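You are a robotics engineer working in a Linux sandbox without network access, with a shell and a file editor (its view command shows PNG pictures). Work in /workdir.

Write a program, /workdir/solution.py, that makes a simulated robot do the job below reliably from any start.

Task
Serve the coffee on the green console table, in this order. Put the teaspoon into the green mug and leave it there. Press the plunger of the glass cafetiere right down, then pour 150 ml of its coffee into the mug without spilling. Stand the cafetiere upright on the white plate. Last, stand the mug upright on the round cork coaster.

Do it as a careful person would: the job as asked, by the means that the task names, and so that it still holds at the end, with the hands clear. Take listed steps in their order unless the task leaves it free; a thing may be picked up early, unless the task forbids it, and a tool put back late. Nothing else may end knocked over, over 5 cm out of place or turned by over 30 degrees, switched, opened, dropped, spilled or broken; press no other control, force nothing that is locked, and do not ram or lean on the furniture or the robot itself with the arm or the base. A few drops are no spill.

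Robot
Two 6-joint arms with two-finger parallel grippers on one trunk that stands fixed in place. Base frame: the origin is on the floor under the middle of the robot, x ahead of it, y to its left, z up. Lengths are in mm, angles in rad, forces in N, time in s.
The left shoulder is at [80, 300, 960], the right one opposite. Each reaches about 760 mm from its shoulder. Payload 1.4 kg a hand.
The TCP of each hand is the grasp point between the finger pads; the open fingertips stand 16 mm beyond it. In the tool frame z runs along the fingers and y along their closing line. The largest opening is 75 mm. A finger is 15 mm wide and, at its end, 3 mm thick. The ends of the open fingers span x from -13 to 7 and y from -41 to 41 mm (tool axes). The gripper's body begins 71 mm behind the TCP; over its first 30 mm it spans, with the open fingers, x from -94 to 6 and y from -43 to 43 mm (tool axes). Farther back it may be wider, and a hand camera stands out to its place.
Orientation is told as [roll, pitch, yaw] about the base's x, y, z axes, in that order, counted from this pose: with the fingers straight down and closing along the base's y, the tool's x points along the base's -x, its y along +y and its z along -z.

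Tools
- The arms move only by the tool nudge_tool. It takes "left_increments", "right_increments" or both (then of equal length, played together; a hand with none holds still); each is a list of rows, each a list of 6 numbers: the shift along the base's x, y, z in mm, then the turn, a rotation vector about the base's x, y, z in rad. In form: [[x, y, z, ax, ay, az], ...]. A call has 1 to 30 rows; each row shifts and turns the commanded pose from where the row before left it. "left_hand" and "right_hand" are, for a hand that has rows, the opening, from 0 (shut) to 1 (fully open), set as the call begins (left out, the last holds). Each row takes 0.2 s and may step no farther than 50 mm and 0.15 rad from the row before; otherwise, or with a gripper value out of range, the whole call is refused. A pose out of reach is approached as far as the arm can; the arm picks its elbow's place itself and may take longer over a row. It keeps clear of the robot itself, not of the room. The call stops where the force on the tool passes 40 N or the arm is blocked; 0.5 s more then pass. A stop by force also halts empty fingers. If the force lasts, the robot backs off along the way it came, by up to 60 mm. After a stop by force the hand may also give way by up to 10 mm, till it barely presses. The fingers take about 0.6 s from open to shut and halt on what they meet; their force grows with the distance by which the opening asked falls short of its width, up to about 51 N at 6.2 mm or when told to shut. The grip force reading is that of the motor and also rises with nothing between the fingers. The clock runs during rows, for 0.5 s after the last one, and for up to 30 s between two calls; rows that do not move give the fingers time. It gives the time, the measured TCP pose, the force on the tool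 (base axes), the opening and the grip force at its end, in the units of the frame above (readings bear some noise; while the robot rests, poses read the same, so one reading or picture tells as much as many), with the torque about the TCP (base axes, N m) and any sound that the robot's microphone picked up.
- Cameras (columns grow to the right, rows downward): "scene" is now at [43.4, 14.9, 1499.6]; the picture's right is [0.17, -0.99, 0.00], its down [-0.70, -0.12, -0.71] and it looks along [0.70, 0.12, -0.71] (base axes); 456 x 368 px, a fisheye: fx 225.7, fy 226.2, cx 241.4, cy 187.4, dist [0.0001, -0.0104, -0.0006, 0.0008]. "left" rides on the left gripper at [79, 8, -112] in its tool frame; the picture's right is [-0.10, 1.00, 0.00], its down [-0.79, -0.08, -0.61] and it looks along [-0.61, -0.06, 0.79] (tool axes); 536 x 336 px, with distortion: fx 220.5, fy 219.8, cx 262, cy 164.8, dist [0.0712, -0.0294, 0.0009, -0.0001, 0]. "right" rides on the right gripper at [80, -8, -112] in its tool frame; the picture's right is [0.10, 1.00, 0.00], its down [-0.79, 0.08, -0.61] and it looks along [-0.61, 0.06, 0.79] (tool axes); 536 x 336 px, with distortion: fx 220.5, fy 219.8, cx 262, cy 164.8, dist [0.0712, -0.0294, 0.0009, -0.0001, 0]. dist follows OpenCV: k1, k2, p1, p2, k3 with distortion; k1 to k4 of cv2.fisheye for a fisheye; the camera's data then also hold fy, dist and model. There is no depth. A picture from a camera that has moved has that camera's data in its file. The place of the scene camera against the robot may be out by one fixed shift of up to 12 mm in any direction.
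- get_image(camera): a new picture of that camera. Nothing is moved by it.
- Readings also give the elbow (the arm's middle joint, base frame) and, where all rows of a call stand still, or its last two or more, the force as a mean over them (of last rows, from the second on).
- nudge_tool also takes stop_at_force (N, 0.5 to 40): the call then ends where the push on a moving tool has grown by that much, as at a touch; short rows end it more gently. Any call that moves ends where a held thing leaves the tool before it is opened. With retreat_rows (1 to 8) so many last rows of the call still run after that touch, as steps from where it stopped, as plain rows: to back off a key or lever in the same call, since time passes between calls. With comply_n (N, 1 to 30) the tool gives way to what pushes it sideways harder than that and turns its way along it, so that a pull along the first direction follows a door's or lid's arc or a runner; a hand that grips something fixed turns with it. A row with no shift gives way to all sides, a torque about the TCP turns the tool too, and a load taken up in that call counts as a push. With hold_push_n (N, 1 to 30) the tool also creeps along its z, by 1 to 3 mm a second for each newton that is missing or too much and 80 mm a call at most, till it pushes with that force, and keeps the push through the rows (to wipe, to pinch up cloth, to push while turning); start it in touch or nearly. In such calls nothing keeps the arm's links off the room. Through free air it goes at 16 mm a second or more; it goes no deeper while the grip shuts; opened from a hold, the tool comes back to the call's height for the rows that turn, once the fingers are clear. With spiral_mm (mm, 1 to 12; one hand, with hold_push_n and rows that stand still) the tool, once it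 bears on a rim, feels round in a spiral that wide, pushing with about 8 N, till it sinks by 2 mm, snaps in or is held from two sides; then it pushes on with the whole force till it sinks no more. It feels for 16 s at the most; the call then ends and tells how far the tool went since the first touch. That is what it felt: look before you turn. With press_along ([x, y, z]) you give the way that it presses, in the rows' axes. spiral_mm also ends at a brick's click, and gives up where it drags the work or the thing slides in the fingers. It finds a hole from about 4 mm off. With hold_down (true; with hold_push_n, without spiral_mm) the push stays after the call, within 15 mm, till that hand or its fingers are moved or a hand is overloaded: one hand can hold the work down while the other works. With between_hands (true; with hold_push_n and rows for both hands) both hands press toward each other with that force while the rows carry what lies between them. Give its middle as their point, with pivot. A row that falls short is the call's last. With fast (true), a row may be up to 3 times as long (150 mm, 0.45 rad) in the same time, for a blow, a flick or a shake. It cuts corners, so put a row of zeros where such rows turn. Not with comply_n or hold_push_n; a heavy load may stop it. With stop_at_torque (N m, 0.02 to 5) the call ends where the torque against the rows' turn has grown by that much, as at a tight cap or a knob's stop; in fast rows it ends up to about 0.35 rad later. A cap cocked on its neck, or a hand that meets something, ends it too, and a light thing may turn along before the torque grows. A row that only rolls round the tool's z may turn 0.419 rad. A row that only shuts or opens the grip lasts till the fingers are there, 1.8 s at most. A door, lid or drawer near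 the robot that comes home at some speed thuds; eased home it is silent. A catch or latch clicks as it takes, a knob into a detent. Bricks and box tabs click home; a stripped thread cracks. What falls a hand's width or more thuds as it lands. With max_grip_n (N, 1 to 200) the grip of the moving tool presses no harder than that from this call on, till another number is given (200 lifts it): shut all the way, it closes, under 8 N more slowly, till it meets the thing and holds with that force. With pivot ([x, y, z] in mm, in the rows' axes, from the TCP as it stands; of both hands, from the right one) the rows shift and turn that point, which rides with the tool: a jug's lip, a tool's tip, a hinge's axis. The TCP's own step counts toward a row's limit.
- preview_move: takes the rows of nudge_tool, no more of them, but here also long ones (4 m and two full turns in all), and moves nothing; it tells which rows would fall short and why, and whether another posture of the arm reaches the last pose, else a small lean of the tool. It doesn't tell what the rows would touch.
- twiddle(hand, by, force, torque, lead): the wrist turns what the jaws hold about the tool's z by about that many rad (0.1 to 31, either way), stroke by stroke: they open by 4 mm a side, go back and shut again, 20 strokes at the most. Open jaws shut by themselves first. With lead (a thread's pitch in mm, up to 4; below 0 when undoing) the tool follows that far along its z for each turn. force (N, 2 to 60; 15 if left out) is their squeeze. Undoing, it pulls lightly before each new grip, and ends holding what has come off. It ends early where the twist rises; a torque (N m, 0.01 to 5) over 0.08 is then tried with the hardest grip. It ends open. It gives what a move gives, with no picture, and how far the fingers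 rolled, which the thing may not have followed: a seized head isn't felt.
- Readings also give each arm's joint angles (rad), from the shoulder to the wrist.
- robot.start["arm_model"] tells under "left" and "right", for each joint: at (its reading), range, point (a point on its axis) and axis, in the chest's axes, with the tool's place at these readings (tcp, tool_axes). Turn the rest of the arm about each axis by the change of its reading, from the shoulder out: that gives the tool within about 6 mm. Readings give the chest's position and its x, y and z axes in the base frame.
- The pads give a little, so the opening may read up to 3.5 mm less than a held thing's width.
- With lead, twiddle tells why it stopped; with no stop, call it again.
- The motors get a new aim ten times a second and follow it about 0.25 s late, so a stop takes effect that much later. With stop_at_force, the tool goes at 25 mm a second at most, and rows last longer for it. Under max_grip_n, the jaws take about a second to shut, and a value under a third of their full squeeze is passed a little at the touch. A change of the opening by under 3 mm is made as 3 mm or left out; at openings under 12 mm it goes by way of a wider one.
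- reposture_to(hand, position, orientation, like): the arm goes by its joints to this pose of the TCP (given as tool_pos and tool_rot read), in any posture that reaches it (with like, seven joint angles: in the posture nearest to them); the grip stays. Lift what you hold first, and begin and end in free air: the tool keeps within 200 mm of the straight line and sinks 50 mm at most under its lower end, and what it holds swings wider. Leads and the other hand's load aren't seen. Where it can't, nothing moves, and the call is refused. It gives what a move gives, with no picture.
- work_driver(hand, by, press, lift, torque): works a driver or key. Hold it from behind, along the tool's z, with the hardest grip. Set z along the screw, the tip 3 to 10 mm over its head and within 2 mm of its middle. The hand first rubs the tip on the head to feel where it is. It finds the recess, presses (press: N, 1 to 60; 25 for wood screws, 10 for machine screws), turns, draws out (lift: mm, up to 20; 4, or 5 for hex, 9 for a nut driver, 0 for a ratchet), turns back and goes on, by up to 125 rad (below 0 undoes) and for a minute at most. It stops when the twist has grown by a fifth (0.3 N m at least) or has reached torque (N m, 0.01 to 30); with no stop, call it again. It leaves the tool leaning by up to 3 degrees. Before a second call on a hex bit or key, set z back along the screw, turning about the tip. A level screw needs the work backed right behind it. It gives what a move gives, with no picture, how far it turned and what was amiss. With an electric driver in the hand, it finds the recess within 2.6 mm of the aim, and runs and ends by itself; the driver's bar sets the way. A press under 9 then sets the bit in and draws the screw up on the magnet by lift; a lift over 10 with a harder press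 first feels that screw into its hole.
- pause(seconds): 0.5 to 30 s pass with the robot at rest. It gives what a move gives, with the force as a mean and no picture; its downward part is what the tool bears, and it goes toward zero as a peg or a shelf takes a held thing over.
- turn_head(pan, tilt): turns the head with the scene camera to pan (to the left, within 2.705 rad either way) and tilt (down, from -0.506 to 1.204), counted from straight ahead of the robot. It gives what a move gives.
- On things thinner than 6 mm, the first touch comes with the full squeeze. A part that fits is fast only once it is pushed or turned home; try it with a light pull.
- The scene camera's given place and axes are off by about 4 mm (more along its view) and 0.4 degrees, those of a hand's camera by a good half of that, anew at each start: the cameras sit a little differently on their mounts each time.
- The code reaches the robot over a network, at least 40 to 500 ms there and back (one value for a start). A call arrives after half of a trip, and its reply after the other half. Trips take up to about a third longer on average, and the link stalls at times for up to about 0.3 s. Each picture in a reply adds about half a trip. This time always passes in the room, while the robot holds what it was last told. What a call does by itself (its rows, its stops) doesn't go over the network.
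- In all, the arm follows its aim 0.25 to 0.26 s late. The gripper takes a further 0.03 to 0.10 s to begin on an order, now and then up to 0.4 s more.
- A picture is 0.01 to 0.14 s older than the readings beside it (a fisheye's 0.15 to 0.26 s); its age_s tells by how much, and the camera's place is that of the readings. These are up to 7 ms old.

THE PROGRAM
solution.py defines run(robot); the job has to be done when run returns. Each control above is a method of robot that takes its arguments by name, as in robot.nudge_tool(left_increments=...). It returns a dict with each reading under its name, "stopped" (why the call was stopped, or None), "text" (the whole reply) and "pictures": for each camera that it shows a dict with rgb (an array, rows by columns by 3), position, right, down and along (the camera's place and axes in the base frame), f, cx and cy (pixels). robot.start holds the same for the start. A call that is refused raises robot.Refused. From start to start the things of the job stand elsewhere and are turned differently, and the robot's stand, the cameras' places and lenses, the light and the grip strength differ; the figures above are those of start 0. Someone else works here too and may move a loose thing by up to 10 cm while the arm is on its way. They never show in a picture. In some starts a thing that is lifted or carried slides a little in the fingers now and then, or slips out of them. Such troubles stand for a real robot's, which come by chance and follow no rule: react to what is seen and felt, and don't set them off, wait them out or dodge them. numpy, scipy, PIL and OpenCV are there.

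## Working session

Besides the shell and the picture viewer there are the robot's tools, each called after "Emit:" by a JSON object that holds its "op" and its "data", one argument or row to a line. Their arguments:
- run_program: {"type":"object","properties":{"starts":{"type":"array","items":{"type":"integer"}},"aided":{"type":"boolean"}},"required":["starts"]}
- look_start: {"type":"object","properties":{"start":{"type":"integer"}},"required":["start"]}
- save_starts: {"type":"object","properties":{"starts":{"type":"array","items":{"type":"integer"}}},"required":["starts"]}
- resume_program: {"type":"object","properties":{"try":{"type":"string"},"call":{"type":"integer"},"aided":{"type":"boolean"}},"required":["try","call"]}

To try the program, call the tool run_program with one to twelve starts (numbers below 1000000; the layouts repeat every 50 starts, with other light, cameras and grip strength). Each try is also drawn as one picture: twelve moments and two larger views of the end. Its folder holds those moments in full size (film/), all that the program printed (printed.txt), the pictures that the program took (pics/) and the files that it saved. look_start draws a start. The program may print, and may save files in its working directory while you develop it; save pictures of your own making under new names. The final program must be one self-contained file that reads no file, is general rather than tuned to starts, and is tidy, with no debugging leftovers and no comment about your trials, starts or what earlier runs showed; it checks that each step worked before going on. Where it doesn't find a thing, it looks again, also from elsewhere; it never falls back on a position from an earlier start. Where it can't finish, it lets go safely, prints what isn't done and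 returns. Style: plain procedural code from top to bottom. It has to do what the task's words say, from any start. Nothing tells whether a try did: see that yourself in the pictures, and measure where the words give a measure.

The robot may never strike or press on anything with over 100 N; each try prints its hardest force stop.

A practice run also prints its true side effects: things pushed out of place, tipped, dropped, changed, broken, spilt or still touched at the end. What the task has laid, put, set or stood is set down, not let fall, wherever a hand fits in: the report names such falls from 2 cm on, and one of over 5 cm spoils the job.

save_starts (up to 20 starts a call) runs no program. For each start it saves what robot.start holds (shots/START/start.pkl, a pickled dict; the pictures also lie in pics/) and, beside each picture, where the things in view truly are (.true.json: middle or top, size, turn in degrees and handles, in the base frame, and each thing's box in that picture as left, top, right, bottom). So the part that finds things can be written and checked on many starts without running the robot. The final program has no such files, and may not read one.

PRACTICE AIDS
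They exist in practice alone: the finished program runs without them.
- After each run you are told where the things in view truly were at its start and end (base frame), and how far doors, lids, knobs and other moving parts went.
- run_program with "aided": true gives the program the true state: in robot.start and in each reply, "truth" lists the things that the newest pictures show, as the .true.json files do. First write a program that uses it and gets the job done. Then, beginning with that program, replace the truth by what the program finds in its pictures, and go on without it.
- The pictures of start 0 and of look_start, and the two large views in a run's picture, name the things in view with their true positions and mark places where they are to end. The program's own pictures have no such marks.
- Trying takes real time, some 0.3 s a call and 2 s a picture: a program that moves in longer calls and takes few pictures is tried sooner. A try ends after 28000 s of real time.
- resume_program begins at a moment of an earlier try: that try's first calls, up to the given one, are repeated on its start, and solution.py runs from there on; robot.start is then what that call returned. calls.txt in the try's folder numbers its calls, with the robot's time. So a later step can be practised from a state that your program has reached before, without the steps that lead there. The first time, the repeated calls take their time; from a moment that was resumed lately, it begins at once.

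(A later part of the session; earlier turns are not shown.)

```bash
cd /workdir && cat src/p4.py
```

```text
# ---------------------------------------------------------------- looking

CAMERAS = ("scene", "left", "right")
MATS = {"plate": "pot", "coaster": "mug"}       # and what is to stand on them
MAT_TOP, MAT_REACH = 6.0, {"plate": 160.0, "coaster": 60.0}


def take(s, camera):
    return make_view(s, camera, s.robot.get_image(camera=camera)["pictures"][camera])


def floor_at(s, spot):
    """The height of what a thing would stand on at a spot."""
    return TABLE + MAT_TOP * any(length(spot[:2] - place(s, mat)[:2]) < 38 for mat in s.known.intersection(MATS))


def frame_at(s, spot, lift=0.0):
    return np.r_[spot[:2], floor_at(s, spot) + lift], spin(UP * spot[2])


def level_stances(s, name):
    """(middle, reach, height, slant) of where and how a thing may stand: on the table, or on its plate or coaster."""
    return [((540, 0), (220, 540), TABLE, LEVEL)] + [(place(s, mat), (40, 40), TABLE + MAT_TOP, LEVEL)
                                                     for mat in MATS if MATS[mat] == name and ("scene", mat) in s.seen]


def leaning_stances(s):
    """The same for the cafetiere, should it have slid onto the plate's rim."""
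    return [(place(s, "plate") + out * way, (45, 45), TABLE + height, spin(lean * DEG * np.cross(UP, way)))
            for out, height, lean in ((65, 13, -8), (120, 4, 5), (120, 11, 12)) for way in toward(np.arange(8) * np.pi / 4)]


def best_stance(s, views, name, stances):
    """(evidence, spot, height, slant) of the stance in which a thing shows best."""
    finds = []
    for middle, reach, s.base[name], s.slant[name] in stances:
        spot = search(s, views, name, middle, reach)
        finds.append((scores(s, views, name, outline(s, name), spot[None])[0], spot, s.base[name], s.slant[name]))
    return max(finds, key=lambda find: find[0])


def locate(s, views, name):
    """Search the whole table for a thing. A plate or coaster that shows nowhere clearly may be covered where it just was."""
    s.known.discard(name)
    covered = name in MATS and ("scene", name) in s.seen and length((place(s, MATS[name]) - place(s, name))[:2]) < MAT_REACH[name]
    find = best_stance(s, views, name, level_stances(s, name))
    if name == "pot" and s.poured and find[0] < 30:
        leaning = best_stance(s, views, name, leaning_stances(s))
        find = leaning if leaning[0] > 1.2 * find[0] else find
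    evidence, spot, s.base[name], s.slant[name] = find
    if support(s, views, name, spot) > ENOUGH_SUPPORT[name] and evidence > ENOUGH_EVIDENCE[name]:
        if name in BODY and s.slant[name] is LEVEL:
            s.base[name] = floor_at(s, spot)
        s.x[SLOT[name]] = spot
        forget(s, name)
    elif not covered:
        return
    s.known.add(name)


def has_gone(s, views, name, share):
    """Whether these views show a thing's place, but only this share of the contrast that it had there before."""
    found = np.hstack([contrasts(s, view, name, outline(s, name), s.x[None, SLOT[name]]) for view in views])[0]
    before = np.hstack([s.seen[view.name, name] for view in views])
    shown = np.isfinite(found + before)
    enough = before[shown].sum() > max(3.0, 0.3 * np.nansum(s.seen["scene", name]))
    return enough and found[shown].sum() < share * before[shown].sum()


def find_clutter(s, view):
    """The x of the table's front edge, and tall cylinders for whatever else stands where its bare wood ends at the back."""
    camera, xs, ys = camera_pose(view, s.x), np.arange(280, 921, 5.0), np.arange(-680, 680, 5.0)
    points = np.stack(np.broadcast_arrays(xs, ys[:, None], TABLE), -1)
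    wood = sample(view, WOOD, project(view, camera, points))
    table, other = wood > 0.5, wood < 0.5
    for x, y, radius, top, _ in (part for name in s.known for part in cylinders(name, s.x[SLOT[name]], s.knob)):
        local, eye = points - [x, y, 0], camera[0] - [x, y, 0]
        table |= length(local[..., :2]) < radius + 10
        other &= ~table & ~behind_cylinder(local, eye, radius + 10, top + 10)
    front, (right, left) = np.argmax(table.mean(0) > 0.4), np.flatnonzero(table.sum(1) > 30)[[0, -1]]
    other = grey_opening(other, (7, 7))
    other[:, :front + 8] = other[:right + 4] = other[left - 3:] = False
    foot = np.where(other.any(1), xs[np.argmax(other, 1)], xs[-1])
    foot = grey_opening(foot, 101).reshape(-1, 8).min(1)        # it goes on where the things hide it
    if len(s.clutter):
        foot = np.minimum(foot, s.clutter[:, 0] - 35)
    return xs[front], np.array([(x + 35, y, 35, TABLE + 240, 0) for x, y in zip(foot, ys[4::8])])


def at_rest(s, hand):
    return length(true_pose(s, hand)[0] - rest_pose(hand)[0]) < 40


def rest(s, hand):
    if not at_rest(s, hand):
        travel(s, hand, rest_pose(hand), gap=0)


def survey(s):
    """With both hands out of the way, find the things that have been handled, have gone or are not known yet."""
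    wanted = [name for name in THINGS if name != "spoon" or s.lean is None]
    for pan in (0.0, 0.25, -0.25):
        for hand in SIDE:
            if pan > 0:
                travel(s, hand, peering_pose(hand))
            else:
                rest(s, hand)
        if pan != s.pan:
            s.reading, s.pan = s.robot.turn_head(pan=pan, tilt=0.8), pan
        s.views = views = [take(s, camera) for camera in CAMERAS]
        s.known -= {name for name in s.known if name in s.handled or (pan == 0 and has_gone(s, views, name, 0.7))}
        s.handled, lost = set(), [name for name in wanted if name not in s.known]
        for name in lost:
            if name in ("mug", "plate", "coaster"):     # plain to see, so they can first set the cameras right
                locate(s, views[:1], name)
        cov = s.cov
        for view in views:
            refine(s, view, sorted(s.known))
        s.cov = cov                                     # the same pictures are used again, and count once
        for name in lost:
            if name in ("mug", "pot", "spoon") or name not in s.known:
                locate(s, views, name)
        for view in views + s.first_views:
            refine(s, view, sorted(s.known))
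        s.first_views = []
        for view, name in product(views, s.known):
            s.seen[view.name, name] = contrasts(s, view, name, outline(s, name), s.x[None, SLOT[name]])[0]
        if s.known.issuperset(wanted):
            s.front, s.clutter = find_clutter(s, views[0])
            break
    for hand in SIDE:
        rest(s, hand)
    return s.known.issuperset(THINGS[:4])


def undisturbed(s):
    """Whether the cameras that have not moved since the survey still show the things where they were."""
    views = [take(s, camera) for camera in CAMERAS if camera == "scene" or at_rest(s, camera)]
    for name in sorted(s.known):
        found_again = length(place(s, name) - s.missed.get(name, 0)) < 10       # so it was only hidden, as it may be now
        if has_gone(s, views, name, 0.4) and not found_again:
            s.missed[name] = place(s, name)
            return False
    return True


def has_moved(s, name):
    """Whether a thing clearly shows better somewhere near its place than there; if so, that becomes its place."""
    views, old = [take(s, camera) for camera in CAMERAS], s.x[SLOT[name]].copy()
    new = search(s, views, name, old, (115, 115))
    before, now = scores(s, views, name, outline(s, name), np.array([old, new]))
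    if length((new - old)[:2]) < 15 or now < before + 3 or support(s, views, name, new) < ENOUGH_SUPPORT[name]:
        return False
    s.x[SLOT[name]] = new
    forget(s, name)
    return True


def measure(s, view, name):
    """Set the estimate by a close picture of a thing. False if that does not show it where it was."""
    before = s.x, s.cov
    for joints, strictness in ((0.4 * DEG, 1.0), (1.8 * DEG, 1.4)):
        doubt(s, view.name, [joints] * 6)
        doubt(s, name, [2.5, 2.5, 3 * DEG])
        refine(s, view, sorted(s.known))
        if support(s, [view], name, s.x[SLOT[name]]) > strictness * ENOUGH_SUPPORT[name]:
            return True
        s.x, s.cov = before
    s.handled.add(name)
    return False


def bare_table(s, middle, radius):
    """Whether the last survey showed bare wood round a place, as far as the things let it be seen."""
    camera = camera_pose(s.views[0], s.x)
    points = np.r_[middle[:2], TABLE] + np.vstack([r * radius * toward(np.arange(12) * np.pi / 6) for r in (0.5, 1.0)])
    wood = sample(s.views[0], WOOD, project(s.views[0], camera, points))
    return np.mean(np.nan_to_num(wood) + hidden_by_others(s, None, points, camera[0]) > 0.5) > 0.85


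def ease(hand, poses, solids, gap, room=15.0, load=(0.0, UP), other=None):
    """1 if the arm takes all these poses with joint range and room to spare, falling to 0 where either runs out."""
    joints = [joints_for(hand, pose) for pose in poses]
    spare = min(joint_margin(q) for q in joints) / 0.2
    if spare > 0 and load[0]:
        spare = min(spare, 0.5 + min(joint_margin(q + sag(hand, q, *load)) for q in joints) / 0.1)
    if spare <= 0:
        return spare
    other = RESTING_ARM[other_hand(hand)] if other is None else other
    return min(1.0, spare, min(clearance(hand, q, solids, other, gap) for q in joints) / room)


def close_in(s, hand, name, grip, standoffs, gap):
    """Come up to a grip (in the thing's frame), measuring the thing from each standoff (a shift of that grip)."""
    for i, shift in enumerate(standoffs):
        pose = compose(thing_pose(s, name), shifted(grip, shift))
        stopped = slide(s, hand, pose, 15) if i else travel(s, hand, pose, gap)
        if stopped or not undisturbed(s) or not measure(s, take(s, hand), name):
            return False
    return True


def drawn_back(hand, pose, retreat):
    """A pose shifted in the tool's axes, and turned toward the line of the arm as far as the joints' range calls for."""
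    point = pose[0] + pose[1] @ retreat
    off_line = wrap(bearing(point - shoulder(hand)) - bearing(pose[1][:, 2]))
    ends = [(point, spin(UP * share * off_line) @ pose[1]) for share in np.linspace(0, 0.4, 9)]
    return next((end for end in ends if joint_margin(joints_for(hand, end)) > 0), ends[0])


def let_go(s, hand, gap, retreat):
    """Open the fingers and draw the hand back by a shift in the tool's axes."""
    arm = s.arm[hand]
    s.handled |= {s.held} - {None}
    s.held, arm.balls = None, NO_BALLS
    follow(s, hand, [arm.goal if pose_error(s, hand) < 25 else true_pose(s, hand)], [0.0])
    set_fingers(s, hand, gap)
    clear = drawn_back(hand, arm.goal, retreat)
    if slide(s, hand, clear, 15):
        rest(s, other_hand(hand))
        slide(s, hand, clear, 15)


# ---------------------------------------------------------------- looking into the mug

MUG_FLOOR, MUG_BORE = 9.5, 38.8


def peeping_pose(s, best_sight, other=None):
    """A pose in which the left hand, rolled on its side, has its camera look into the mug along about this bearing."""
    mug, solids, view, best = place(s, "mug"), obstacles(s), s.views[1], (-np.inf, None)
    rim = mug + circle(50, 100, GREEN, 12)[:, :3]
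    for sight, out, pitch, rise in product(np.arange(-70, 21, 10) * DEG, (125, 145, 170), np.arange(18, 43, 6) * DEG, (1.6, 1.3)):
        axes = aim(sight - 31 * DEG, pitch, -np.pi / 2)
        pose = mug - out * toward(sight) + (65 + rise * out) * UP - axes @ s.mount["left"][0], axes
        merit = 2 * min(pitch, 0.6) + rise - abs(sight - best_sight) - out / 100
        if merit + 3 > best[0] and np.isfinite(sample(view, LIGHT, project(view, compose(pose, view.mount), rim))).all():
            spare = ease("left", [pose], solids, 0, 30, other=other)
            if spare > 0.2 and merit + 3 * spare > best[0]:
                best = (merit + 3 * spare, pose)
    return best[1]


def mug_in_view(s, view):
    """The mug's origin as its rim shows in a close picture; None if that does not show."""
    shift, strength = find_part(s, view, "mug", rim_outline(48), thing_pose(s, "mug"), 4.0)
    return place(s, "mug") + shift if strength > 0.27 else None


def light_in_mug(s, view, mug, points):
    """The brightness at points in or over the mug (from its origin); NaN where its wall hides them."""
    camera = camera_pose(view, s.x)
    eye = camera[0] - mug
    at_rim = points + (eye - points) * np.maximum(100 - points[..., 2:], 0) / (eye[2] - points[..., 2:])
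    shows = (points[..., 2] > 100) | (length(at_rim[..., :2]) < 38)
    return np.where(shows, sample(view, LIGHT, project(view, camera, mug + points)), np.nan)


def spoon_lean(s, view, mug):
    """The bearing at which the spoon's stem covers the green rim; None if it does not show.

    It shows as a pale streak across the opening or, on the near side, by a gap in the rim where it was put.
    """
    camera, leans = camera_pose(view, s.x), np.arange(-180, 180, 3) * DEG

    def on_rings(shade, radii, shift=0.0):
        return sample(view, shade, project(view, camera, mug + 100 * UP + radii[:, None, None] * toward(leans) + shift))

    radii, steps = np.arange(2, 34, 1.5), 3 * toward(np.arange(4) * np.pi / 4)[:, None, None]
    streak = np.nan_to_num(2 * on_rings(LIGHT, radii) - on_rings(LIGHT, radii, steps) - on_rings(LIGHT, radii, -steps)).max(0)
    green = on_rings(GREEN, np.arange(40.0, 43.0)).mean(0)
    covered = np.nan_to_num(1 - green / (np.nanmedian(green) + 1e-3))
    if np.sort(streak.ravel())[-30:].mean() > 0.42:
        by_rim = np.minimum(streak[-3:].mean(0), 0.4)
        return leans[np.argmax(covered * np.max([np.roll(by_rim, k) * (1 - abs(k) / 12) for k in range(-7, 8)], 0))]
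    covered *= (toward(leans) @ (camera[0] - mug) > 0) & (np.abs(wrap(leans - yaw(s, "mug") - s.put_at)) < 35 * DEG)
    return leans[np.argmax(covered)] if covered.max() > 0.7 else None


def coffee_in_mug(s, view, mug):
    """The ml in the mug, by the height at which its far inner wall turns from dark to pale."""
    heights = np.arange(MUG_FLOOR - 4, 85, 0.5)
    spokes = toward(bearing(mug - camera_pose(view, s.x)[0]) + np.linspace(-45, 45, 31) * DEG)
    light = np.ma.masked_invalid(light_in_mug(s, view, mug, MUG_BORE * spokes + heights[:, None, None] * UP))
    rises, shade = light[12:] - light[:-12], np.ma.median(light, 1).filled(0)
    rise = np.ma.median(rises, 1).filled(0) * (rises.count(1) > 10)
    darkness = shade[-1] - shade[:-12]
    peak = np.argmax(rise * (darkness > 0.6))
    volumes = np.pi * MUG_BORE ** 2 * (heights[6:-6] - MUG_FLOOR) / 1000
    if rise[peak] * darkness[peak] < (0.19 if volumes[peak] < s.poured + 60 else 0.3):      # a leap needs a clearer edge
        return 0.0
    near = np.maximum(rise - 0.7 * rise[peak], 0) * (np.abs(np.arange(len(rise)) - peak) < 10)
    return near @ volumes / near.sum()


def peep(s, sight, other=None):
    """Look into the mug and note how full it is and how the spoon leans. Whether the mug shows."""
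    pose = peeping_pose(s, sight, other)
    if pose is None or travel(s, "left", pose, 0):
        return False
    view = take(s, "left")
    mug = mug_in_view(s, view) if measure(s, view, "mug") else None
    if mug is None:
        return False
    lean, s.poured, s.peeped = spoon_lean(s, view, mug), coffee_in_mug(s, view, mug), mug
    if lean is not None:
        s.lean = lean - yaw(s, "mug")
    return True


# ---------------------------------------------------------------- the spoon

SPOON_GAP, DIP_DEPTH = 26.0, 112.0
SPOON_TIP = np.array([22.0, 0.0, 9.0])


def spoon_grip(flip, slant, cant, at_end):
    """A pinch on the stem, or on its very end; unflipped, the bowl is on the side of the hand's camera."""
    axes = spin(EX * cant) @ spin(EY * slant) @ spin(EX * np.pi) @ spin(UP * np.pi * flip)
    along = -101 if at_end else min(-86 + (abs(cant) + 0.4 * abs(slant)) / DEG, -64)        # the stem arches up to the bowl
    pinch = along * EX + 5 * abs(np.sin(slant)) * UP
    return pinch - axes @ [1, 0, 16], axes


def spoon_standoff(grip):
    return 30 * grip[1][:, 0] - 35 * grip[1][:, 2] + 15 * UP


def pinch_ease(hand, frame, grip, solids):
    poses = [compose(frame, shifted(grip, shift)) for shift in (0 * UP, 25 * UP, spoon_standoff(grip))]
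    return ease(hand, poses, solids, SPOON_GAP)


def spoon_grips(slants, cants, at_end=False):
    """(cost, hand, grip) for pinches with these slants and cants in degrees; the plain one is the safest."""
    return [((slant / 40) ** 2 + (cant / 16) ** 2, hand, spoon_grip(flip, slant * DEG, cant * DEG, at_end))
            for hand, flip, slant, cant in product(SIDE, (0, 1), slants, cants)]


def spoon_picks(s):
    """The (cost, hand, grip) that can take the spoon, the handiest first."""
    solids, frame, found = obstacles(s, ["spoon"]), thing_pose(s, "spoon"), []
    for cost, hand, grip in spoon_grips(range(-40, 41, 10), range(-18, 19, 6)):
        spare = pinch_ease(hand, frame, grip, solids)
        if spare > 0.15:
            found.append((cost + 1 - spare, hand, grip))
    return by_cost(found)


def spoon_dip(s, hand, grip):
    """(cost, pose): the tool pose that stands the spoon in the mug, leaning away from the robot or to its left."""
    mug, balls, best = place(s, "mug"), hand_balls(SPOON_GAP), (np.inf, None)
    solids, rim = obstacles(s, ["mug", "spoon"]), np.array(cylinders("mug", s.x[SLOT["mug"]]))
    for lean, tilt, twirl in product(range(-60, 121, 15), (18, 11), range(0, 360, 15)):
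        axes = spin(UP * lean * DEG) @ spin(EY * (90 + tilt) * DEG) @ spin(EX * twirl * DEG)
        tcp, tool = compose((mug - 10 * toward(lean * DEG) + 12 * UP - axes @ SPOON_TIP, axes), grip)
        cost = ((lean - 15) / 70) ** 2 + (18 - tilt) / 14
        if cost > best[0] or joint_margin(joints_for(hand, (tcp, tool))) < 0:
            continue
        lift = max(0, 3 - room_around(np.c_[tcp + balls[:, :3] @ tool.T, balls[:, 3]], rim))
        pose, cost = (tcp + lift * UP, tool), cost + (lift / 8) ** 2
        if lift < 14 and cost < best[0]:
            spare = ease(hand, [pose, shifted(pose, DIP_DEPTH * UP)], solids, SPOON_GAP)
            if spare > 0.15 and cost + 2 * (1 - spare) < best[0]:
                best = (cost + 2 * (1 - spare), pose)
    return best


def best_pick(s, picks):
    """(cost, hand, grip) of the pick after which the spoon goes into the mug most easily."""
    best = (np.inf, None, None)
    for cost, hand, grip in picks:
        if cost < best[0]:
            best = by_cost([best, (cost + spoon_dip(s, hand, grip)[0], hand, grip)])[0]
    return best


def best_relay(s, picks):
    """(cost, hand, grip, frame): by which of these picks and where to lay the spoon, so that it is easy to take for the mug."""
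    solids, now, spots = obstacles(s, ["spoon"]), s.x[SLOT["spoon"]], []
    dips = by_cost((cost + spoon_dip(s, hand, grip)[0], hand, grip) for cost, hand, grip in spoon_grips((-20, 0, 20), [0]))
    for x, y, angle in product(range(390, 661, 30), range(-300, 401, 35), np.arange(-180, 180, 20) * DEG):
        frame = (np.array([x, y, TABLE]), spin(UP * angle))
        along, outlook = frame[0] + np.outer([10, -30, -70, -110], frame[1][:, 0]), 9.0      # where no grip will do
        if room_around(np.c_[along, [30] * 4], solids) > 0:
            for cost, hand, grip in dips:
                spare = pinch_ease(hand, frame, grip, solids) if cost < outlook else 0
                outlook = min(outlook, cost + 2 * (1 - spare)) if spare > 0.3 else outlook
            spots.append((length(frame[0][:2] - now[:2]) / 300 + abs(wrap(angle - now[2])) / 5 + outlook, frame, along))
    best = (np.inf, None, None, None)
    for cost, frame, along in by_cost(spots):
        if picks and cost + picks[0][0] < best[0] and all(bare_table(s, point - 20 * EX, 40) for point in along):
            for own, hand, grip in picks[:60]:
                if cost + own < best[0] and pinch_ease(hand, frame, grip, solids) > 0.3:
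                    best = (cost + own, hand, grip, frame)
    return best


def holds_spoon(s, hand):
    if finger_gap(s, hand) > 0.5:
        return True
    let_go(s, hand, SPOON_GAP, -40 * UP)
    return False


def pinch_spoon(s, hand, grip):
    """Pinch the stem with the fingertips on the table. Whether they have it."""
    if not close_in(s, hand, "spoon", grip, [spoon_standoff(grip)], SPOON_GAP):
        return False
    pose = compose(thing_pose(s, "spoon"), grip)
    slide(s, hand, shifted(pose, 16 * UP), 15)
    settle(s, hand)
    slide(s, hand, shifted(pose, -10 * UP), 5)
    set_fingers(s, hand, 0)
    s.known.discard("spoon")
    along = np.outer([-110, -50, -25, 0], EX) + 7 * UP
    s.held, s.arm[hand].balls = "spoon", np.c_[(along - grip[0]) @ grip[1], [8, 10, 10, 22]]
    return holds_spoon(s, hand)


def pick_spoon(s, hand, grip):
    """Pinch the stem and lift it a little. Whether the hand has it."""
    if not pinch_spoon(s, hand, grip):
        return False
    slide(s, hand, shifted(compose(thing_pose(s, "spoon"), grip), 25 * UP), 10)
    return holds_spoon(s, hand)


def draw_spoon(s):
    """Draw a spoon that lies too far off nearer along the table, by the end of its stem. False if no hand can."""
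    solids, frame, plans = obstacles(s, ["spoon"]), thing_pose(s, "spoon"), []
    shifts = [-far * frame[1][:, 0] for far in range(0, 141, 20)]
    shifts = list(takewhile(lambda shift: shift[0] <= 0 and bare_table(s, frame[0] + shift - 150 * frame[1][:, 0], 20), shifts))
    for cost, hand, grip in spoon_grips(range(-50, 51, 10), range(-12, 13, 6), True):
        eases = list(takewhile(lambda spare: spare > 0.15, (pinch_ease(hand, shifted(frame, shift), grip, solids) for shift in shifts)))
        if len(eases) > 1:
            plans.append((cost + 1 - min(eases) - 0.2 * len(eases), (hand, grip, shifts[len(eases) - 1])))
    if not plans:
        return False
    hand, grip, shift = cheapest(plans)[1]
    if pinch_spoon(s, hand, grip):
        pose = compose(thing_pose(s, "spoon"), grip)
        follow(s, hand, [shifted(pose, -2 * UP)] + line(pose, shifted(pose, shift), 10))
        let_go(s, hand, SPOON_GAP, -50 * UP)
    return True


def lay_spoon(s, hand, grip, frame):
    """Lay the spoon that the hand holds down in a frame or, if the way there is barred, back where it lay."""
    for pose in (compose(frame, grip), compose(thing_pose(s, "spoon"), grip)):
        stopped = travel(s, hand, shifted(pose, 30 * UP))
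        if not holds_spoon(s, hand):
            return
        if not stopped:
            slide(s, hand, shifted(pose, -3 * UP), 8)
            break
    let_go(s, hand, SPOON_GAP, -50 * UP)


def dip_spoon(s, hand, grip):
    """Stand the spoon that the hand holds in the mug; if the hand cannot get there, lay the spoon down again."""
    for _ in range(3):
        pose = spoon_dip(s, hand, grip)[1]
        if pose is None:
            break
        stopped = travel(s, hand, shifted(pose, DIP_DEPTH * UP))
        if not holds_spoon(s, hand):
            return
        if not (has_moved(s, "mug") or stopped):
            slide(s, hand, pose, 12)
            settle(s, hand, 4)
            s.put_at = bearing(-compose(pose, inverse(grip))[1][:, 0]) - yaw(s, "mug")
            let_go(s, hand, SPOON_GAP, 15 * pose[1][2] - 70 * UP)
            return
    lay_spoon(s, hand, grip, best_relay(s, [(0.0, hand, grip)])[3] or thing_pose(s, "spoon"))


def spoon_into_mug(s):
    """One attempt at standing the spoon in the mug, or at laying it or moving the mug so that the next attempt can."""
    if "spoon" in s.known:
        picks = spoon_picks(s)
        if not (picks and picks[0][0] < 1.2 + s.detours) and draw_spoon(s):
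            return False
        cost, hand, grip = best_pick(s, picks)
        relay = best_relay(s, picks) if cost > 3.5 else (np.inf,)
        if relay[0] + 1.0 + s.detours < min(cost, 10.0):
            if pick_spoon(s, *relay[1:3]):
                s.detours += 1
                lay_spoon(s, *relay[1:])
            return False
        if cost > 5.0 + 3 * s.detours:
            s.detours, stem = s.detours + 1, place(s, "spoon") - 70 * toward(yaw(s, "spoon"))
            move_mug(s, best_mug_move(s, [(stem[0] - back, stem[1], 70, TABLE + 100, 0) for back in (0, 70)]))
            return False
        if not pick_spoon(s, hand, grip):
            return False
        dip_spoon(s, hand, grip)
        rest(s, "right")
    return any(peep(s, sight) and s.lean is not None for sight in (-20 * DEG, -60 * DEG))
```

```bash
cd /workdir && cat src/p5.py
```

```text
# ---------------------------------------------------------------- the plunger

KNOB_GAP = 52.0
KNOB_RETREAT = np.array([0.0, 0.0, -70.0])
POT_GAP = 41.0
POT_GRIP = (np.array([95.0, 11.0, 72.0]), aim(90 * DEG, 18 * DEG))      # from the side, one finger inside the handle
STEEP_POT_GRIP = (np.array([95.0, 3.0, 72.0]), aim(90 * DEG, 27 * DEG))     # keeps the hand's camera above the plate
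POT_STANDOFFS = [np.array([0.0, -95.0, 20.0]), np.array([0.0, -45.0, 4.0])]
POT_CENTRE = np.array([3.0, 0.0, 75.0])
POT_LOAD = (8.7, (POT_CENTRE - POT_GRIP[0]) @ POT_GRIP[1])


def knob_pose(s, height, heading, pitch):
    """The tool on the knob. Fingers that point upward to reach it come level as it sinks toward the lid."""
    return place(s, "pot") + (height + 2) * UP, aim(heading, max(pitch, (2 - 0.2 * (height - KNOB_DOWN)) * DEG))


def knob_ease(s, hand, heading, pitch, pot_yaw):
    """How easily the hand comes up to the knob this way and takes it down, with the cafetiere turned so."""
    middle = place(s, "pot")[:2]
    solids = np.vstack([obstacles(s, ["pot"]), cylinders("pot", np.r_[middle, pot_yaw])[3:], [*middle, 50, TABLE + 182, 0]])
    poses = [knob_pose(s, height, heading, pitch) for height in np.unique(np.linspace(s.knob, KNOB_DOWN, 3))]
    return ease(hand, poses + [shifted(poses[0], poses[0][1] @ KNOB_RETREAT)], solids, KNOB_GAP)


def knob_ways(s):
    """For each hand and pitch, a run of headings from which it might take the knob."""
    for hand, pitch in product(SIDE, np.array([16, 8, 24, 0, -10, -22]) * DEG):
        if pitch >= 0 or s.knob > KNOB_DOWN:
            yield hand, pitch, bearing(place(s, "pot") - shoulder(hand)) + np.arange(-70, 71, 10) * DEG


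def knob_height(s, views):
    heights = np.arange(KNOB_DOWN - 4, KNOB_UP + 5, 2.0)
    return heights[np.argmax([scores(s, views, "pot", knob_outline(h), s.x[None, SLOT["pot"]])[0] for h in heights])]


def take_knob(s, hand, height, heading, pitch):
    grip = compose(inverse(thing_pose(s, "pot")), knob_pose(s, height, heading, pitch))
    if not close_in(s, hand, "pot", grip, [grip[1] @ KNOB_RETREAT], KNOB_GAP):
        return False
    slide(s, hand, knob_pose(s, height, heading, pitch), 15)
    settle(s, hand)
    if 17 < set_fingers(s, hand, 0) < 30:
        return True
    s.handled.add("pot")
    let_go(s, hand, KNOB_GAP, KNOB_RETREAT)
    return False


def push_home(s, hand, heading, pitch):
    """Take the knob down, pushing harder step by step till it sinks no more. Gives how far it went."""
    arm, top = s.arm[hand], true_pose(s, hand)[0][2]
    poses = [knob_pose(s, height, heading, pitch) for height in np.linspace(s.knob, KNOB_DOWN, 21)[1:]]
    arm.centre, bottom = np.zeros(3), poses[-1]
    follow(s, hand, poses, -np.minimum(np.arange(len(poses)) + 1.0, 3.0))
    for push in np.arange(5.0, 24.0, 2.0):
        height = true_pose(s, hand)[0][2]
        stopped = follow(s, hand, [bottom] * 5, [0.5 - push] + [-push] * 4)
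        now = true_pose(s, hand)[0][2]
        if (stopped or height - now < 1.5) and now < bottom[0][2] + 10:
            break
    sunk = top - true_pose(s, hand)[0][2]
    follow(s, hand, [bottom] * 2, [arm.weight / 2, 0.0])
    return sunk


def press_plunger(s):
    """One attempt at pressing the plunger right down."""
    plans = [(knob_ease(s, hand, heading, pitch, yaw(s, "pot")) - 0.2 * abs(heading - headings.mean()), hand, heading, pitch)
             for hand, pitch, headings in knob_ways(s) for heading in headings]
    _, hand, heading, pitch = max(plans, key=lambda plan: plan[0])
    if not take_knob(s, hand, s.knob, heading, pitch):
        return False
    sunk = push_home(s, hand, heading, pitch)
    felt_home = s.knob - sunk < KNOB_DOWN + 6 or sunk < 5
    s.knob = max(KNOB_DOWN, s.knob - sunk)
    let_go(s, hand, KNOB_GAP, KNOB_RETREAT)
    s.knob = knob_height(s, [take(s, hand)])
    if s.knob < KNOB_DOWN + (15 if felt_home else 4):       # half hidden by the lid, it seems higher than it is
        s.knob = KNOB_DOWN
    s.handled.add("pot")
    return s.knob == KNOB_DOWN


def pot_grip(s):
    by_plate = length((place(s, "pot") - place(s, "plate"))[:2]) < 260
    return STEEP_POT_GRIP if by_plate and s.poured > ENOUGH_ML else POT_GRIP


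def pot_grip_ease(s, pot_yaw, spots=None):
    """How easily the right hand could take the cafetiere by its handle and lift it, were it turned so."""
    frame, solids = (place(s, "pot"), spin(UP * pot_yaw)), obstacles(s, ["pot"], spots)
    poses = [compose(frame, shifted(pot_grip(s), shift)) for shift in POT_STANDOFFS + [0 * UP]]
    return min(ease("right", poses, solids, POT_GAP, 10), ease("right", [shifted(poses[-1], 25 * UP)], solids, 12, 10, POT_LOAD))


def best_twist(s, spots=None):
    """(cost, angle): by how much the cafetiere should be turned on the spot so that its handle can be taken."""
    now, middle, solids, best = yaw(s, "pot"), place(s, "pot"), obstacles(s, ["pot"], spots), (np.inf, 0.0)
    spare = pot_grip_ease(s, now, spots)
    if spare > 0.5 and abs(wrap(now + 90 * DEG)) < 60 * DEG:
        return 1 - spare, 0.0

    def handle_room(angle):
        handle = np.array(cylinders("pot", np.r_[middle[:2], angle])[3:])
        return room_around(np.c_[handle[:, :2], handle[:, 4] + handle[:, 2] + middle[2] - TABLE, handle[:, 2]], solids)

    for goal, sense in product(np.arange(-140, -39, 10) * DEG, (1, -1)):
        angle, spare = sense * ((sense * (goal - now)) % (2 * np.pi)), pot_grip_ease(s, goal, spots)
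        cost = 0.5 + abs(angle) / 4 + 2 * (1 - spare) + (goal + 95 * DEG) ** 2
        if spare > 0.1 and cost < best[0]:
            rooms = [handle_room(a) for a in now + np.linspace(0, angle, 2 + int(abs(angle) / 0.15))]
            if min(rooms) > min(6, rooms[0] - 2):
                best = (cost, angle)
    return best


def twist_pot(s, angle):
    """Turn the cafetiere on the spot by its pressed knob, in one stroke toward this angle."""
    best = (-np.inf, None)
    for hand, pitch, headings in knob_ways(s):
        headings = headings[::int(np.sign(angle))]
        for i, first in enumerate(headings[:-1]):
            spare = 1.0
            for heading in headings[i:i + 9]:
                stroke = np.clip(heading - first, -abs(angle), abs(angle))
                spare = min(spare, knob_ease(s, hand, first + stroke, pitch, yaw(s, "pot") + stroke))
                if spare < 0.3:
                    break
                merit = abs(stroke) + 0.4 * spare - 0.1 * abs(first + stroke / 2 - headings.mean())
                if merit > best[0] and stroke:
                    best = (merit, (hand, pitch, first, stroke))
                if abs(stroke) >= abs(angle):
                    break
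    if best[1] is None:
        return
    hand, pitch, first, stroke = best[1]
    if take_knob(s, hand, KNOB_DOWN - 5, first, pitch):
        slide(s, hand, knob_pose(s, KNOB_DOWN - 6, first + stroke, pitch), turn=0.07)
        s.x[SLOT["pot"]][2] += stroke
        let_go(s, hand, KNOB_GAP, KNOB_RETREAT)
        s.handled.add("pot")


# ---------------------------------------------------------------- carrying

MUG_GAP = 36.0
MUG_RETREAT = np.array([-15.0, 0.0, -65.0])
LETTING_GO = {"mug": (MUG_GAP, MUG_RETREAT), "pot": (POT_GAP, POT_STANDOFFS[0] @ POT_GRIP[1])}
HELD_GAP = {"mug": (2.0, 12.0), "pot": (7.0, 17.0)}
DROOP = {"mug": 0.5, "pot": 0.045}      # how far a thing tips in the fingers, in rad per N m
LIFT = {"mug": 20.0, "pot": 26.0, "coaster": 22.0, "plate": 42.0}       # to carry a thing, or to bring it over one


def hold(s, hand, name, grip, weight, centre):
    """Note that a hand has gripped a thing, whose weight (at a centre in its frame) will tip it a little in the fingers."""
    arm, torque = s.arm[hand], weight * np.cross(UP, centre - grip[0]) / 1000
    s.held, s.slant[name], arm.home, arm.planned = name, LEVEL, s.x[SLOT[name]].copy(), grip
    arm.load, arm.centre = weight, (centre - grip[0]) @ grip[1]
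    arm.grip, arm.squeeze = (grip[0], spin(-DROOP[name] * torque) @ grip[1]), s.reading[hand + "_gripper_force"]


def still_holds(s, hand):
    return HELD_GAP[s.held][0] < finger_gap(s, hand) < HELD_GAP[s.held][1]


def holds_tight(s, hand):
    return still_holds(s, hand) and s.reading[hand + "_gripper_force"] > 0.7 * s.arm[hand].squeeze


def held_frame(s, hand):
    return compose(true_pose(s, hand), inverse(s.arm[hand].grip))


def spot_of(frame):
    return np.r_[frame[0][:2], bearing(frame[1][:, 1]) - np.pi / 2]


def mug_slid(s, hand):
    """See by the hand's camera how the mug hangs in the fingers, and allow for that at its foot. Gives how far it slid."""
    arm, view, tcp = s.arm[hand], take(s, hand), true_pose(s, hand)[0]
    arm.grip = arm.planned[0], arm.grip[1]
    camera, (origin, axes) = camera_pose(view, s.x), held_frame(s, hand)

    def layout(step):
        turn = spin(6 * DEG * step[3:])
        return camera, [(tcp + 4.0 * step[:3] + turn @ (origin - tcp), turn @ axes)]

    step = fit(s, view, {"mug": mug_outline()}, layout, 6)[0]
    shift = np.clip((origin - layout(step)[1][0][0]) @ axes, -25, 25)
    arm.grip = shifted(arm.grip, shift)
    return shift[2]


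def pot_unmoved(s, hand):
    """Whether the hand's camera shows the cafetiere's upper half as it did at the last look."""
    arm = s.arm[hand]
    before, arm.view = arm.view, take(s, hand)
    corners = project(before, compose(arm.planned, before.mount), np.array([(30, -40, 85), (-25, -40, 165)]))
    (left, top), (right, bottom) = np.sort(corners, 0).astype(int)
    old, new = (np.gradient(cv2.GaussianBlur(view.shades[LIGHT], (0, 0), 1.5), axis=0)[top:bottom, left:right]
                for view in (before, arm.view))
    old, new = (np.clip(np.nan_to_num(edges), -0.06, 0.06) for edges in (old[14:-14, 14:-14], new))
    same_background = length(camera_pose(before, s.x)[0] - camera_pose(arm.view, s.x)[0]) < 50
    return cv2.matchTemplate(new, old, cv2.TM_CCORR_NORMED).max() > (0.5 if same_background else 0.35)


def sits_firmly(s, hand):
    """Whether the held thing is still where it was gripped. A picture that tells otherwise time after time is not believed."""
    unmoved = mug_slid(s, hand) < 8 and finger_gap(s, hand) > 4 if s.held == "mug" else pot_unmoved(s, hand)
    s.regrips = 0 if unmoved else s.regrips + 1
    s.arm[hand].slid = 0 < s.regrips < 6
    return not s.arm[hand].slid


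def haul(s, hand, frames, creeping=False):
    """Lead the held thing through frames, taking up its weight first. False if the arm did not follow or the grip gives."""
    if not still_holds(s, hand):
        return False
    arm, weights = s.arm[hand], None
    poses = [compose(frame, arm.grip) for frame in frames]
    if not arm.weight:
        poses = [between_poses(arm.goal, poses[0], share) for share in (0.1, 0.25, 0.45, 0.7)] + poses
        weights = arm.load * np.minimum(np.arange(1, len(poses) + 1) / 4, 1)
    stopped = follow(s, hand, poses, weights, creeping)
    s.x[SLOT[s.held]], s.base[s.held] = spot_of(held_frame(s, hand)), held_frame(s, hand)[0][2]
    arm.slid = bool(stopped) or pose_error(s, hand) > 45 or not holds_tight(s, hand)
    return not arm.slid


def low_way(s, hand, end, lift):
    """The frames of the roomiest way to take the held thing to a spot, just above the table; None if none is clear."""
    solids, other, best = obstacles(s, [s.held]), balls_now(s, other_hand(hand)), (-22.0, None)
    start = s.x[SLOT[s.held]]
    end = np.r_[end[:2], start[2] + wrap(end[2] - start[2])]
    aside = np.cross(UP, unit((end - start) * [1, 1, 0]))
    for offset, share in product((0, 40, -40, 80, -80, 120, -120, 170, -170), (0.5, 0.2, 0.8)):
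        via = start + [share, share, 1] * (end - start) + offset * aside
        if offset and not bare_table(s, via, 35):
            continue
        spots = resample(np.array([start, via, end]) * [1, 1, 150], 15) / [1, 1, 150]
        frames = [(np.r_[spot[:2], TABLE + lift], spin(UP * spot[2])) for spot in spots]
        rooms = np.array([min(room_beside(s.held, spot, lift - 10, solids),
                              room_around(other - [0, 0, lift, 0], np.array(cylinders(s.held, spot, s.knob))),
                              25 * ease(hand, [compose(frame, s.arm[hand].grip)], solids, 12, 25, other=other))
                          for spot, frame in zip(spots, frames)])
        room = np.min(rooms - np.minimum(20, np.minimum(rooms[0], rooms[-1])))
        if room > best[0]:
            best = (room, frames)
        if room > -2:
            break
    return best[1]


def legs_of(s, hand, way):
    """The way cut where the grip is to be checked: before passing over anything and, with the cafetiere, often after."""
    arm, solids = s.arm[hand], obstacles(s, [s.held])
    clear = len(list(takewhile(lambda frame: room_beside(s.held, spot_of(frame), 0, solids) > 8, way)))
    if clear == len(way):
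        return [way]
    bearable = [i for i, frame in enumerate(way[:-1]) if give(hand, compose(frame, arm.grip), (arm.load, arm.centre)) < 75]
    halts = [max([0] + [i for i in bearable if i < clear])]
    for i in bearable:
        if s.held == "pot" and i > halts[-1] and length(way[i][0] - way[halts[-1]][0]) > 30:
            halts.append(i)
    return [way[first + 1:last + 1] for first, last in zip([-1] + halts, halts + [len(way)])]


def carry(s, hand, end, lift):
    """Take the held thing to just above a spot, checking the grip on the way. Whether it got there."""
    way = end is not None and low_way(s, hand, end, lift)
    if not way:
        return False
    legs = legs_of(s, hand, way)
    for i, leg in enumerate(legs):
        checked = s.held == "pot" or i + 1 < len(legs)
        if not haul(s, hand, leg) or checked and not sits_firmly(s, hand):
            return False
    settle(s, hand, 3)
    s.arm[hand].slid = not holds_tight(s, hand)
    return not s.arm[hand].slid


def set_down(s, hand, spot):
    """Lower the held thing onto the spot below it and let that take its weight over."""
    if s.held == "mug":
        mug_slid(s, hand)
    arm, frame = s.arm[hand], frame_at(s, spot)
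    low, standing = compose(frame, arm.grip), compose(frame, (arm.grip[0], arm.planned[1]))
    above = shifted(low, max(8.0, arm.goal[0][2] - low[0][2] - 10) * UP)
    down, shares = line(arm.goal, above, 7) + line(above, low, 7), np.array([0.2, 0.4, 0.6, 0.8, 1.0, 1.0])
    poses = down + [between_poses(low, standing, share) for share in shares]
    follow(s, hand, poses, [arm.weight] * len(down) + list(arm.weight * (1 - shares)))
    s.x[SLOT[s.held]], s.base[s.held], arm.weight = spot, frame[0][2], 0.0


def release(s, hand):
    """Let go of the held thing. If it is still in the air, stand it down first: here, or else where it came from."""
    arm, name = s.arm[hand], s.held
    if arm.weight and still_holds(s, hand):
        here = s.x[SLOT[name]].copy()
        if name == "pot" and arm.slid:      # till its foot touched something; lifted again, it would hang askew
            arm.grip = shifted(arm.grip, np.clip(0.6 * (s.base[name] - TABLE), 0, 25) * UP)
        elif room_beside(name, here, 20 * (floor_at(s, here) > TABLE), obstacles(s, [name])) < 0:
            haul(s, hand, low_way(s, hand, arm.home, LIFT["plate"]) or [frame_at(s, here, LIFT[name])])
        if still_holds(s, hand):
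            set_down(s, hand, s.x[SLOT[name]].copy())
    let_go(s, hand, *LETTING_GO[name])


def stand_on(s, hand, name, plan):
    """Take the held thing to the plate or the coaster and stand it there, at the spot that a plan gives."""
    for _ in range(2):
        spot = plan()
        if not carry(s, hand, spot, LIFT[name]):
            break
        if not has_moved(s, name):
            set_down(s, hand, spot)
            break
    release(s, hand)


# ---------------------------------------------------------------- moving the mug

def sticking_out(s):
    """The bearings of the mug's handle and of the spoon's stem, in the mug's frame."""
    return np.array([0.0, s.lean or 0.0])


def mug_grips(s):
    """(cost, grip) for the pinches on the mug's rim with which the left hand can take it."""
    frame, solids, found = thing_pose(s, "mug"), obstacles(s, ["mug"]), []
    natural = bearing(frame[0] - shoulder("left")) - yaw(s, "mug")
    for offset, side, pitch in product(np.arange(-60, 61, 15) * DEG, (1, -1), np.array([48, 35, 60, 24]) * DEG):
        where = natural + offset + side * np.pi / 2
        grip = 40.5 * toward(where) + 92 * UP, aim(natural + offset, pitch)
        behind = wrap(sticking_out(s) - where) * side       # the fingers come in from this side
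        crowded = np.max(ramp(np.abs(behind - 10 * DEG), 75 * DEG, 45 * DEG))
        poses = [compose(frame, shifted(grip, shift)) for shift in (0 * UP, grip[1] @ MUG_RETREAT)]
        spare = ease("left", poses, solids, MUG_GAP)
        if spare > 0.15 and crowded < 1:
            found.append((2 * crowded + 1 - spare + (offset / 2) ** 2 + abs(pitch - 48 * DEG), grip))
    return by_cost(found)


def mug_move_ease(s, grip, spot):
    """How easily the left hand could stand the mug at a spot with this grip."""
    frame, solids = frame_at(s, spot), obstacles(s, ["mug", "coaster"])
    poses = [compose(frame, shifted(grip, shift)) for shift in (0 * UP, grip[1] @ MUG_RETREAT)]
    return min(ease("left", poses, solids, MUG_GAP), room_beside("mug", spot, 0, solids) / 15)


def lift_mug(s, grip):
    """Take the mug by its rim and lift it a little. Whether the left hand has it."""
    if not close_in(s, "left", "mug", grip, [grip[1] @ MUG_RETREAT + 15 * UP], MUG_GAP):
        return False
    origin, axes = frame = thing_pose(s, "mug")
    slide(s, "left", compose(frame, shifted(grip, -25 * grip[1][:, 2])), 15)
    settle(s, "left", 3.5)
    slide(s, "left", compose(frame, grip), 9)
    settle(s, "left", 4, 1)
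    set_fingers(s, "left", 0)
    hold(s, "left", "mug", grip, 3.4 + 0.0098 * s.poured, np.array([3.0, 0.0, 45.0]))
    if haul(s, "left", [(np.r_[origin[:2], TABLE + LIFT["mug"]], axes)]):
        settle(s, "left", 5, 1)
        return True
    release(s, "left")
    return False


def best_mug_move(s, keep_off=()):
    """(cost, grip, spot) for standing the mug where it can be filled and lets the cafetiere be taken."""
    now, grips, solids, spots = s.x[SLOT["mug"]], mug_grips(s)[:16], np.vstack([obstacles(s, ["mug"]), *keep_off]), []
    for x, y in product(range(400, 626, 25), range(-88, 361, 28)):
        if bare_table(s, np.array([x, y]), 62):
            for turn in np.arange(-90, 91, 30) * DEG:
                spot = np.array([x, y, now[2] + turn])
                room = room_beside("mug", spot, 0, solids)
                if room > 15 and length(spot - now) > 20:
                    spots.append((min(best_pour(s, spot)[0], 9.0) + length(spot[:2] - now[:2]) / 200 + 0.2 * abs(turn)
                                  + ramp(room, 45, 15), spot))
    best = (np.inf, None, None)
    for cost, spot in by_cost(spots)[:120]:
        if cost < best[0] - 0.5:
            cost_of_move, grip = cheapest((own + 4 * (1 - mug_move_ease(s, grip, spot)), grip) for own, grip in grips)
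            if cost_of_move < 4 and cost + cost_of_move < best[0]:
                total = cost + cost_of_move + best_twist(s, {"mug": spot})[0]
                best = (total, grip, spot) if total < best[0] else best
    return best


def move_mug(s, move):
    _, grip, spot = move
    if grip and lift_mug(s, grip):
        if carry(s, "left", spot, LIFT["mug"]):
            set_down(s, "left", spot)
        release(s, "left")


def coaster_spot(s, grip):
    """(cost, spot) for standing the mug on the coaster with this grip."""
    spots = {turn: np.r_[place(s, "coaster")[:2], yaw(s, "mug") + turn] for turn in np.arange(-90, 91, 15) * DEG}
    eases = {turn: mug_move_ease(s, grip, spot) for turn, spot in spots.items()}
    return cheapest((4 * (1 - eases[turn]) + 0.1 * abs(turn), spots[turn]) for turn in spots if eases[turn] > -0.2)


def mug_onto_coaster(s):
    """One attempt at standing the mug on the coaster, unless it stands there."""
    if length(place(s, "coaster")[:2] - place(s, "mug")[:2]) < 14:
        return True
    grip = cheapest((cost + coaster_spot(s, grip)[0], grip) for cost, grip in mug_grips(s))[1]
    if grip is None:
        move_mug(s, best_mug_move(s))
    elif lift_mug(s, grip):
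        stand_on(s, "left", "coaster", lambda: coaster_spot(s, grip)[1])
    return False
```

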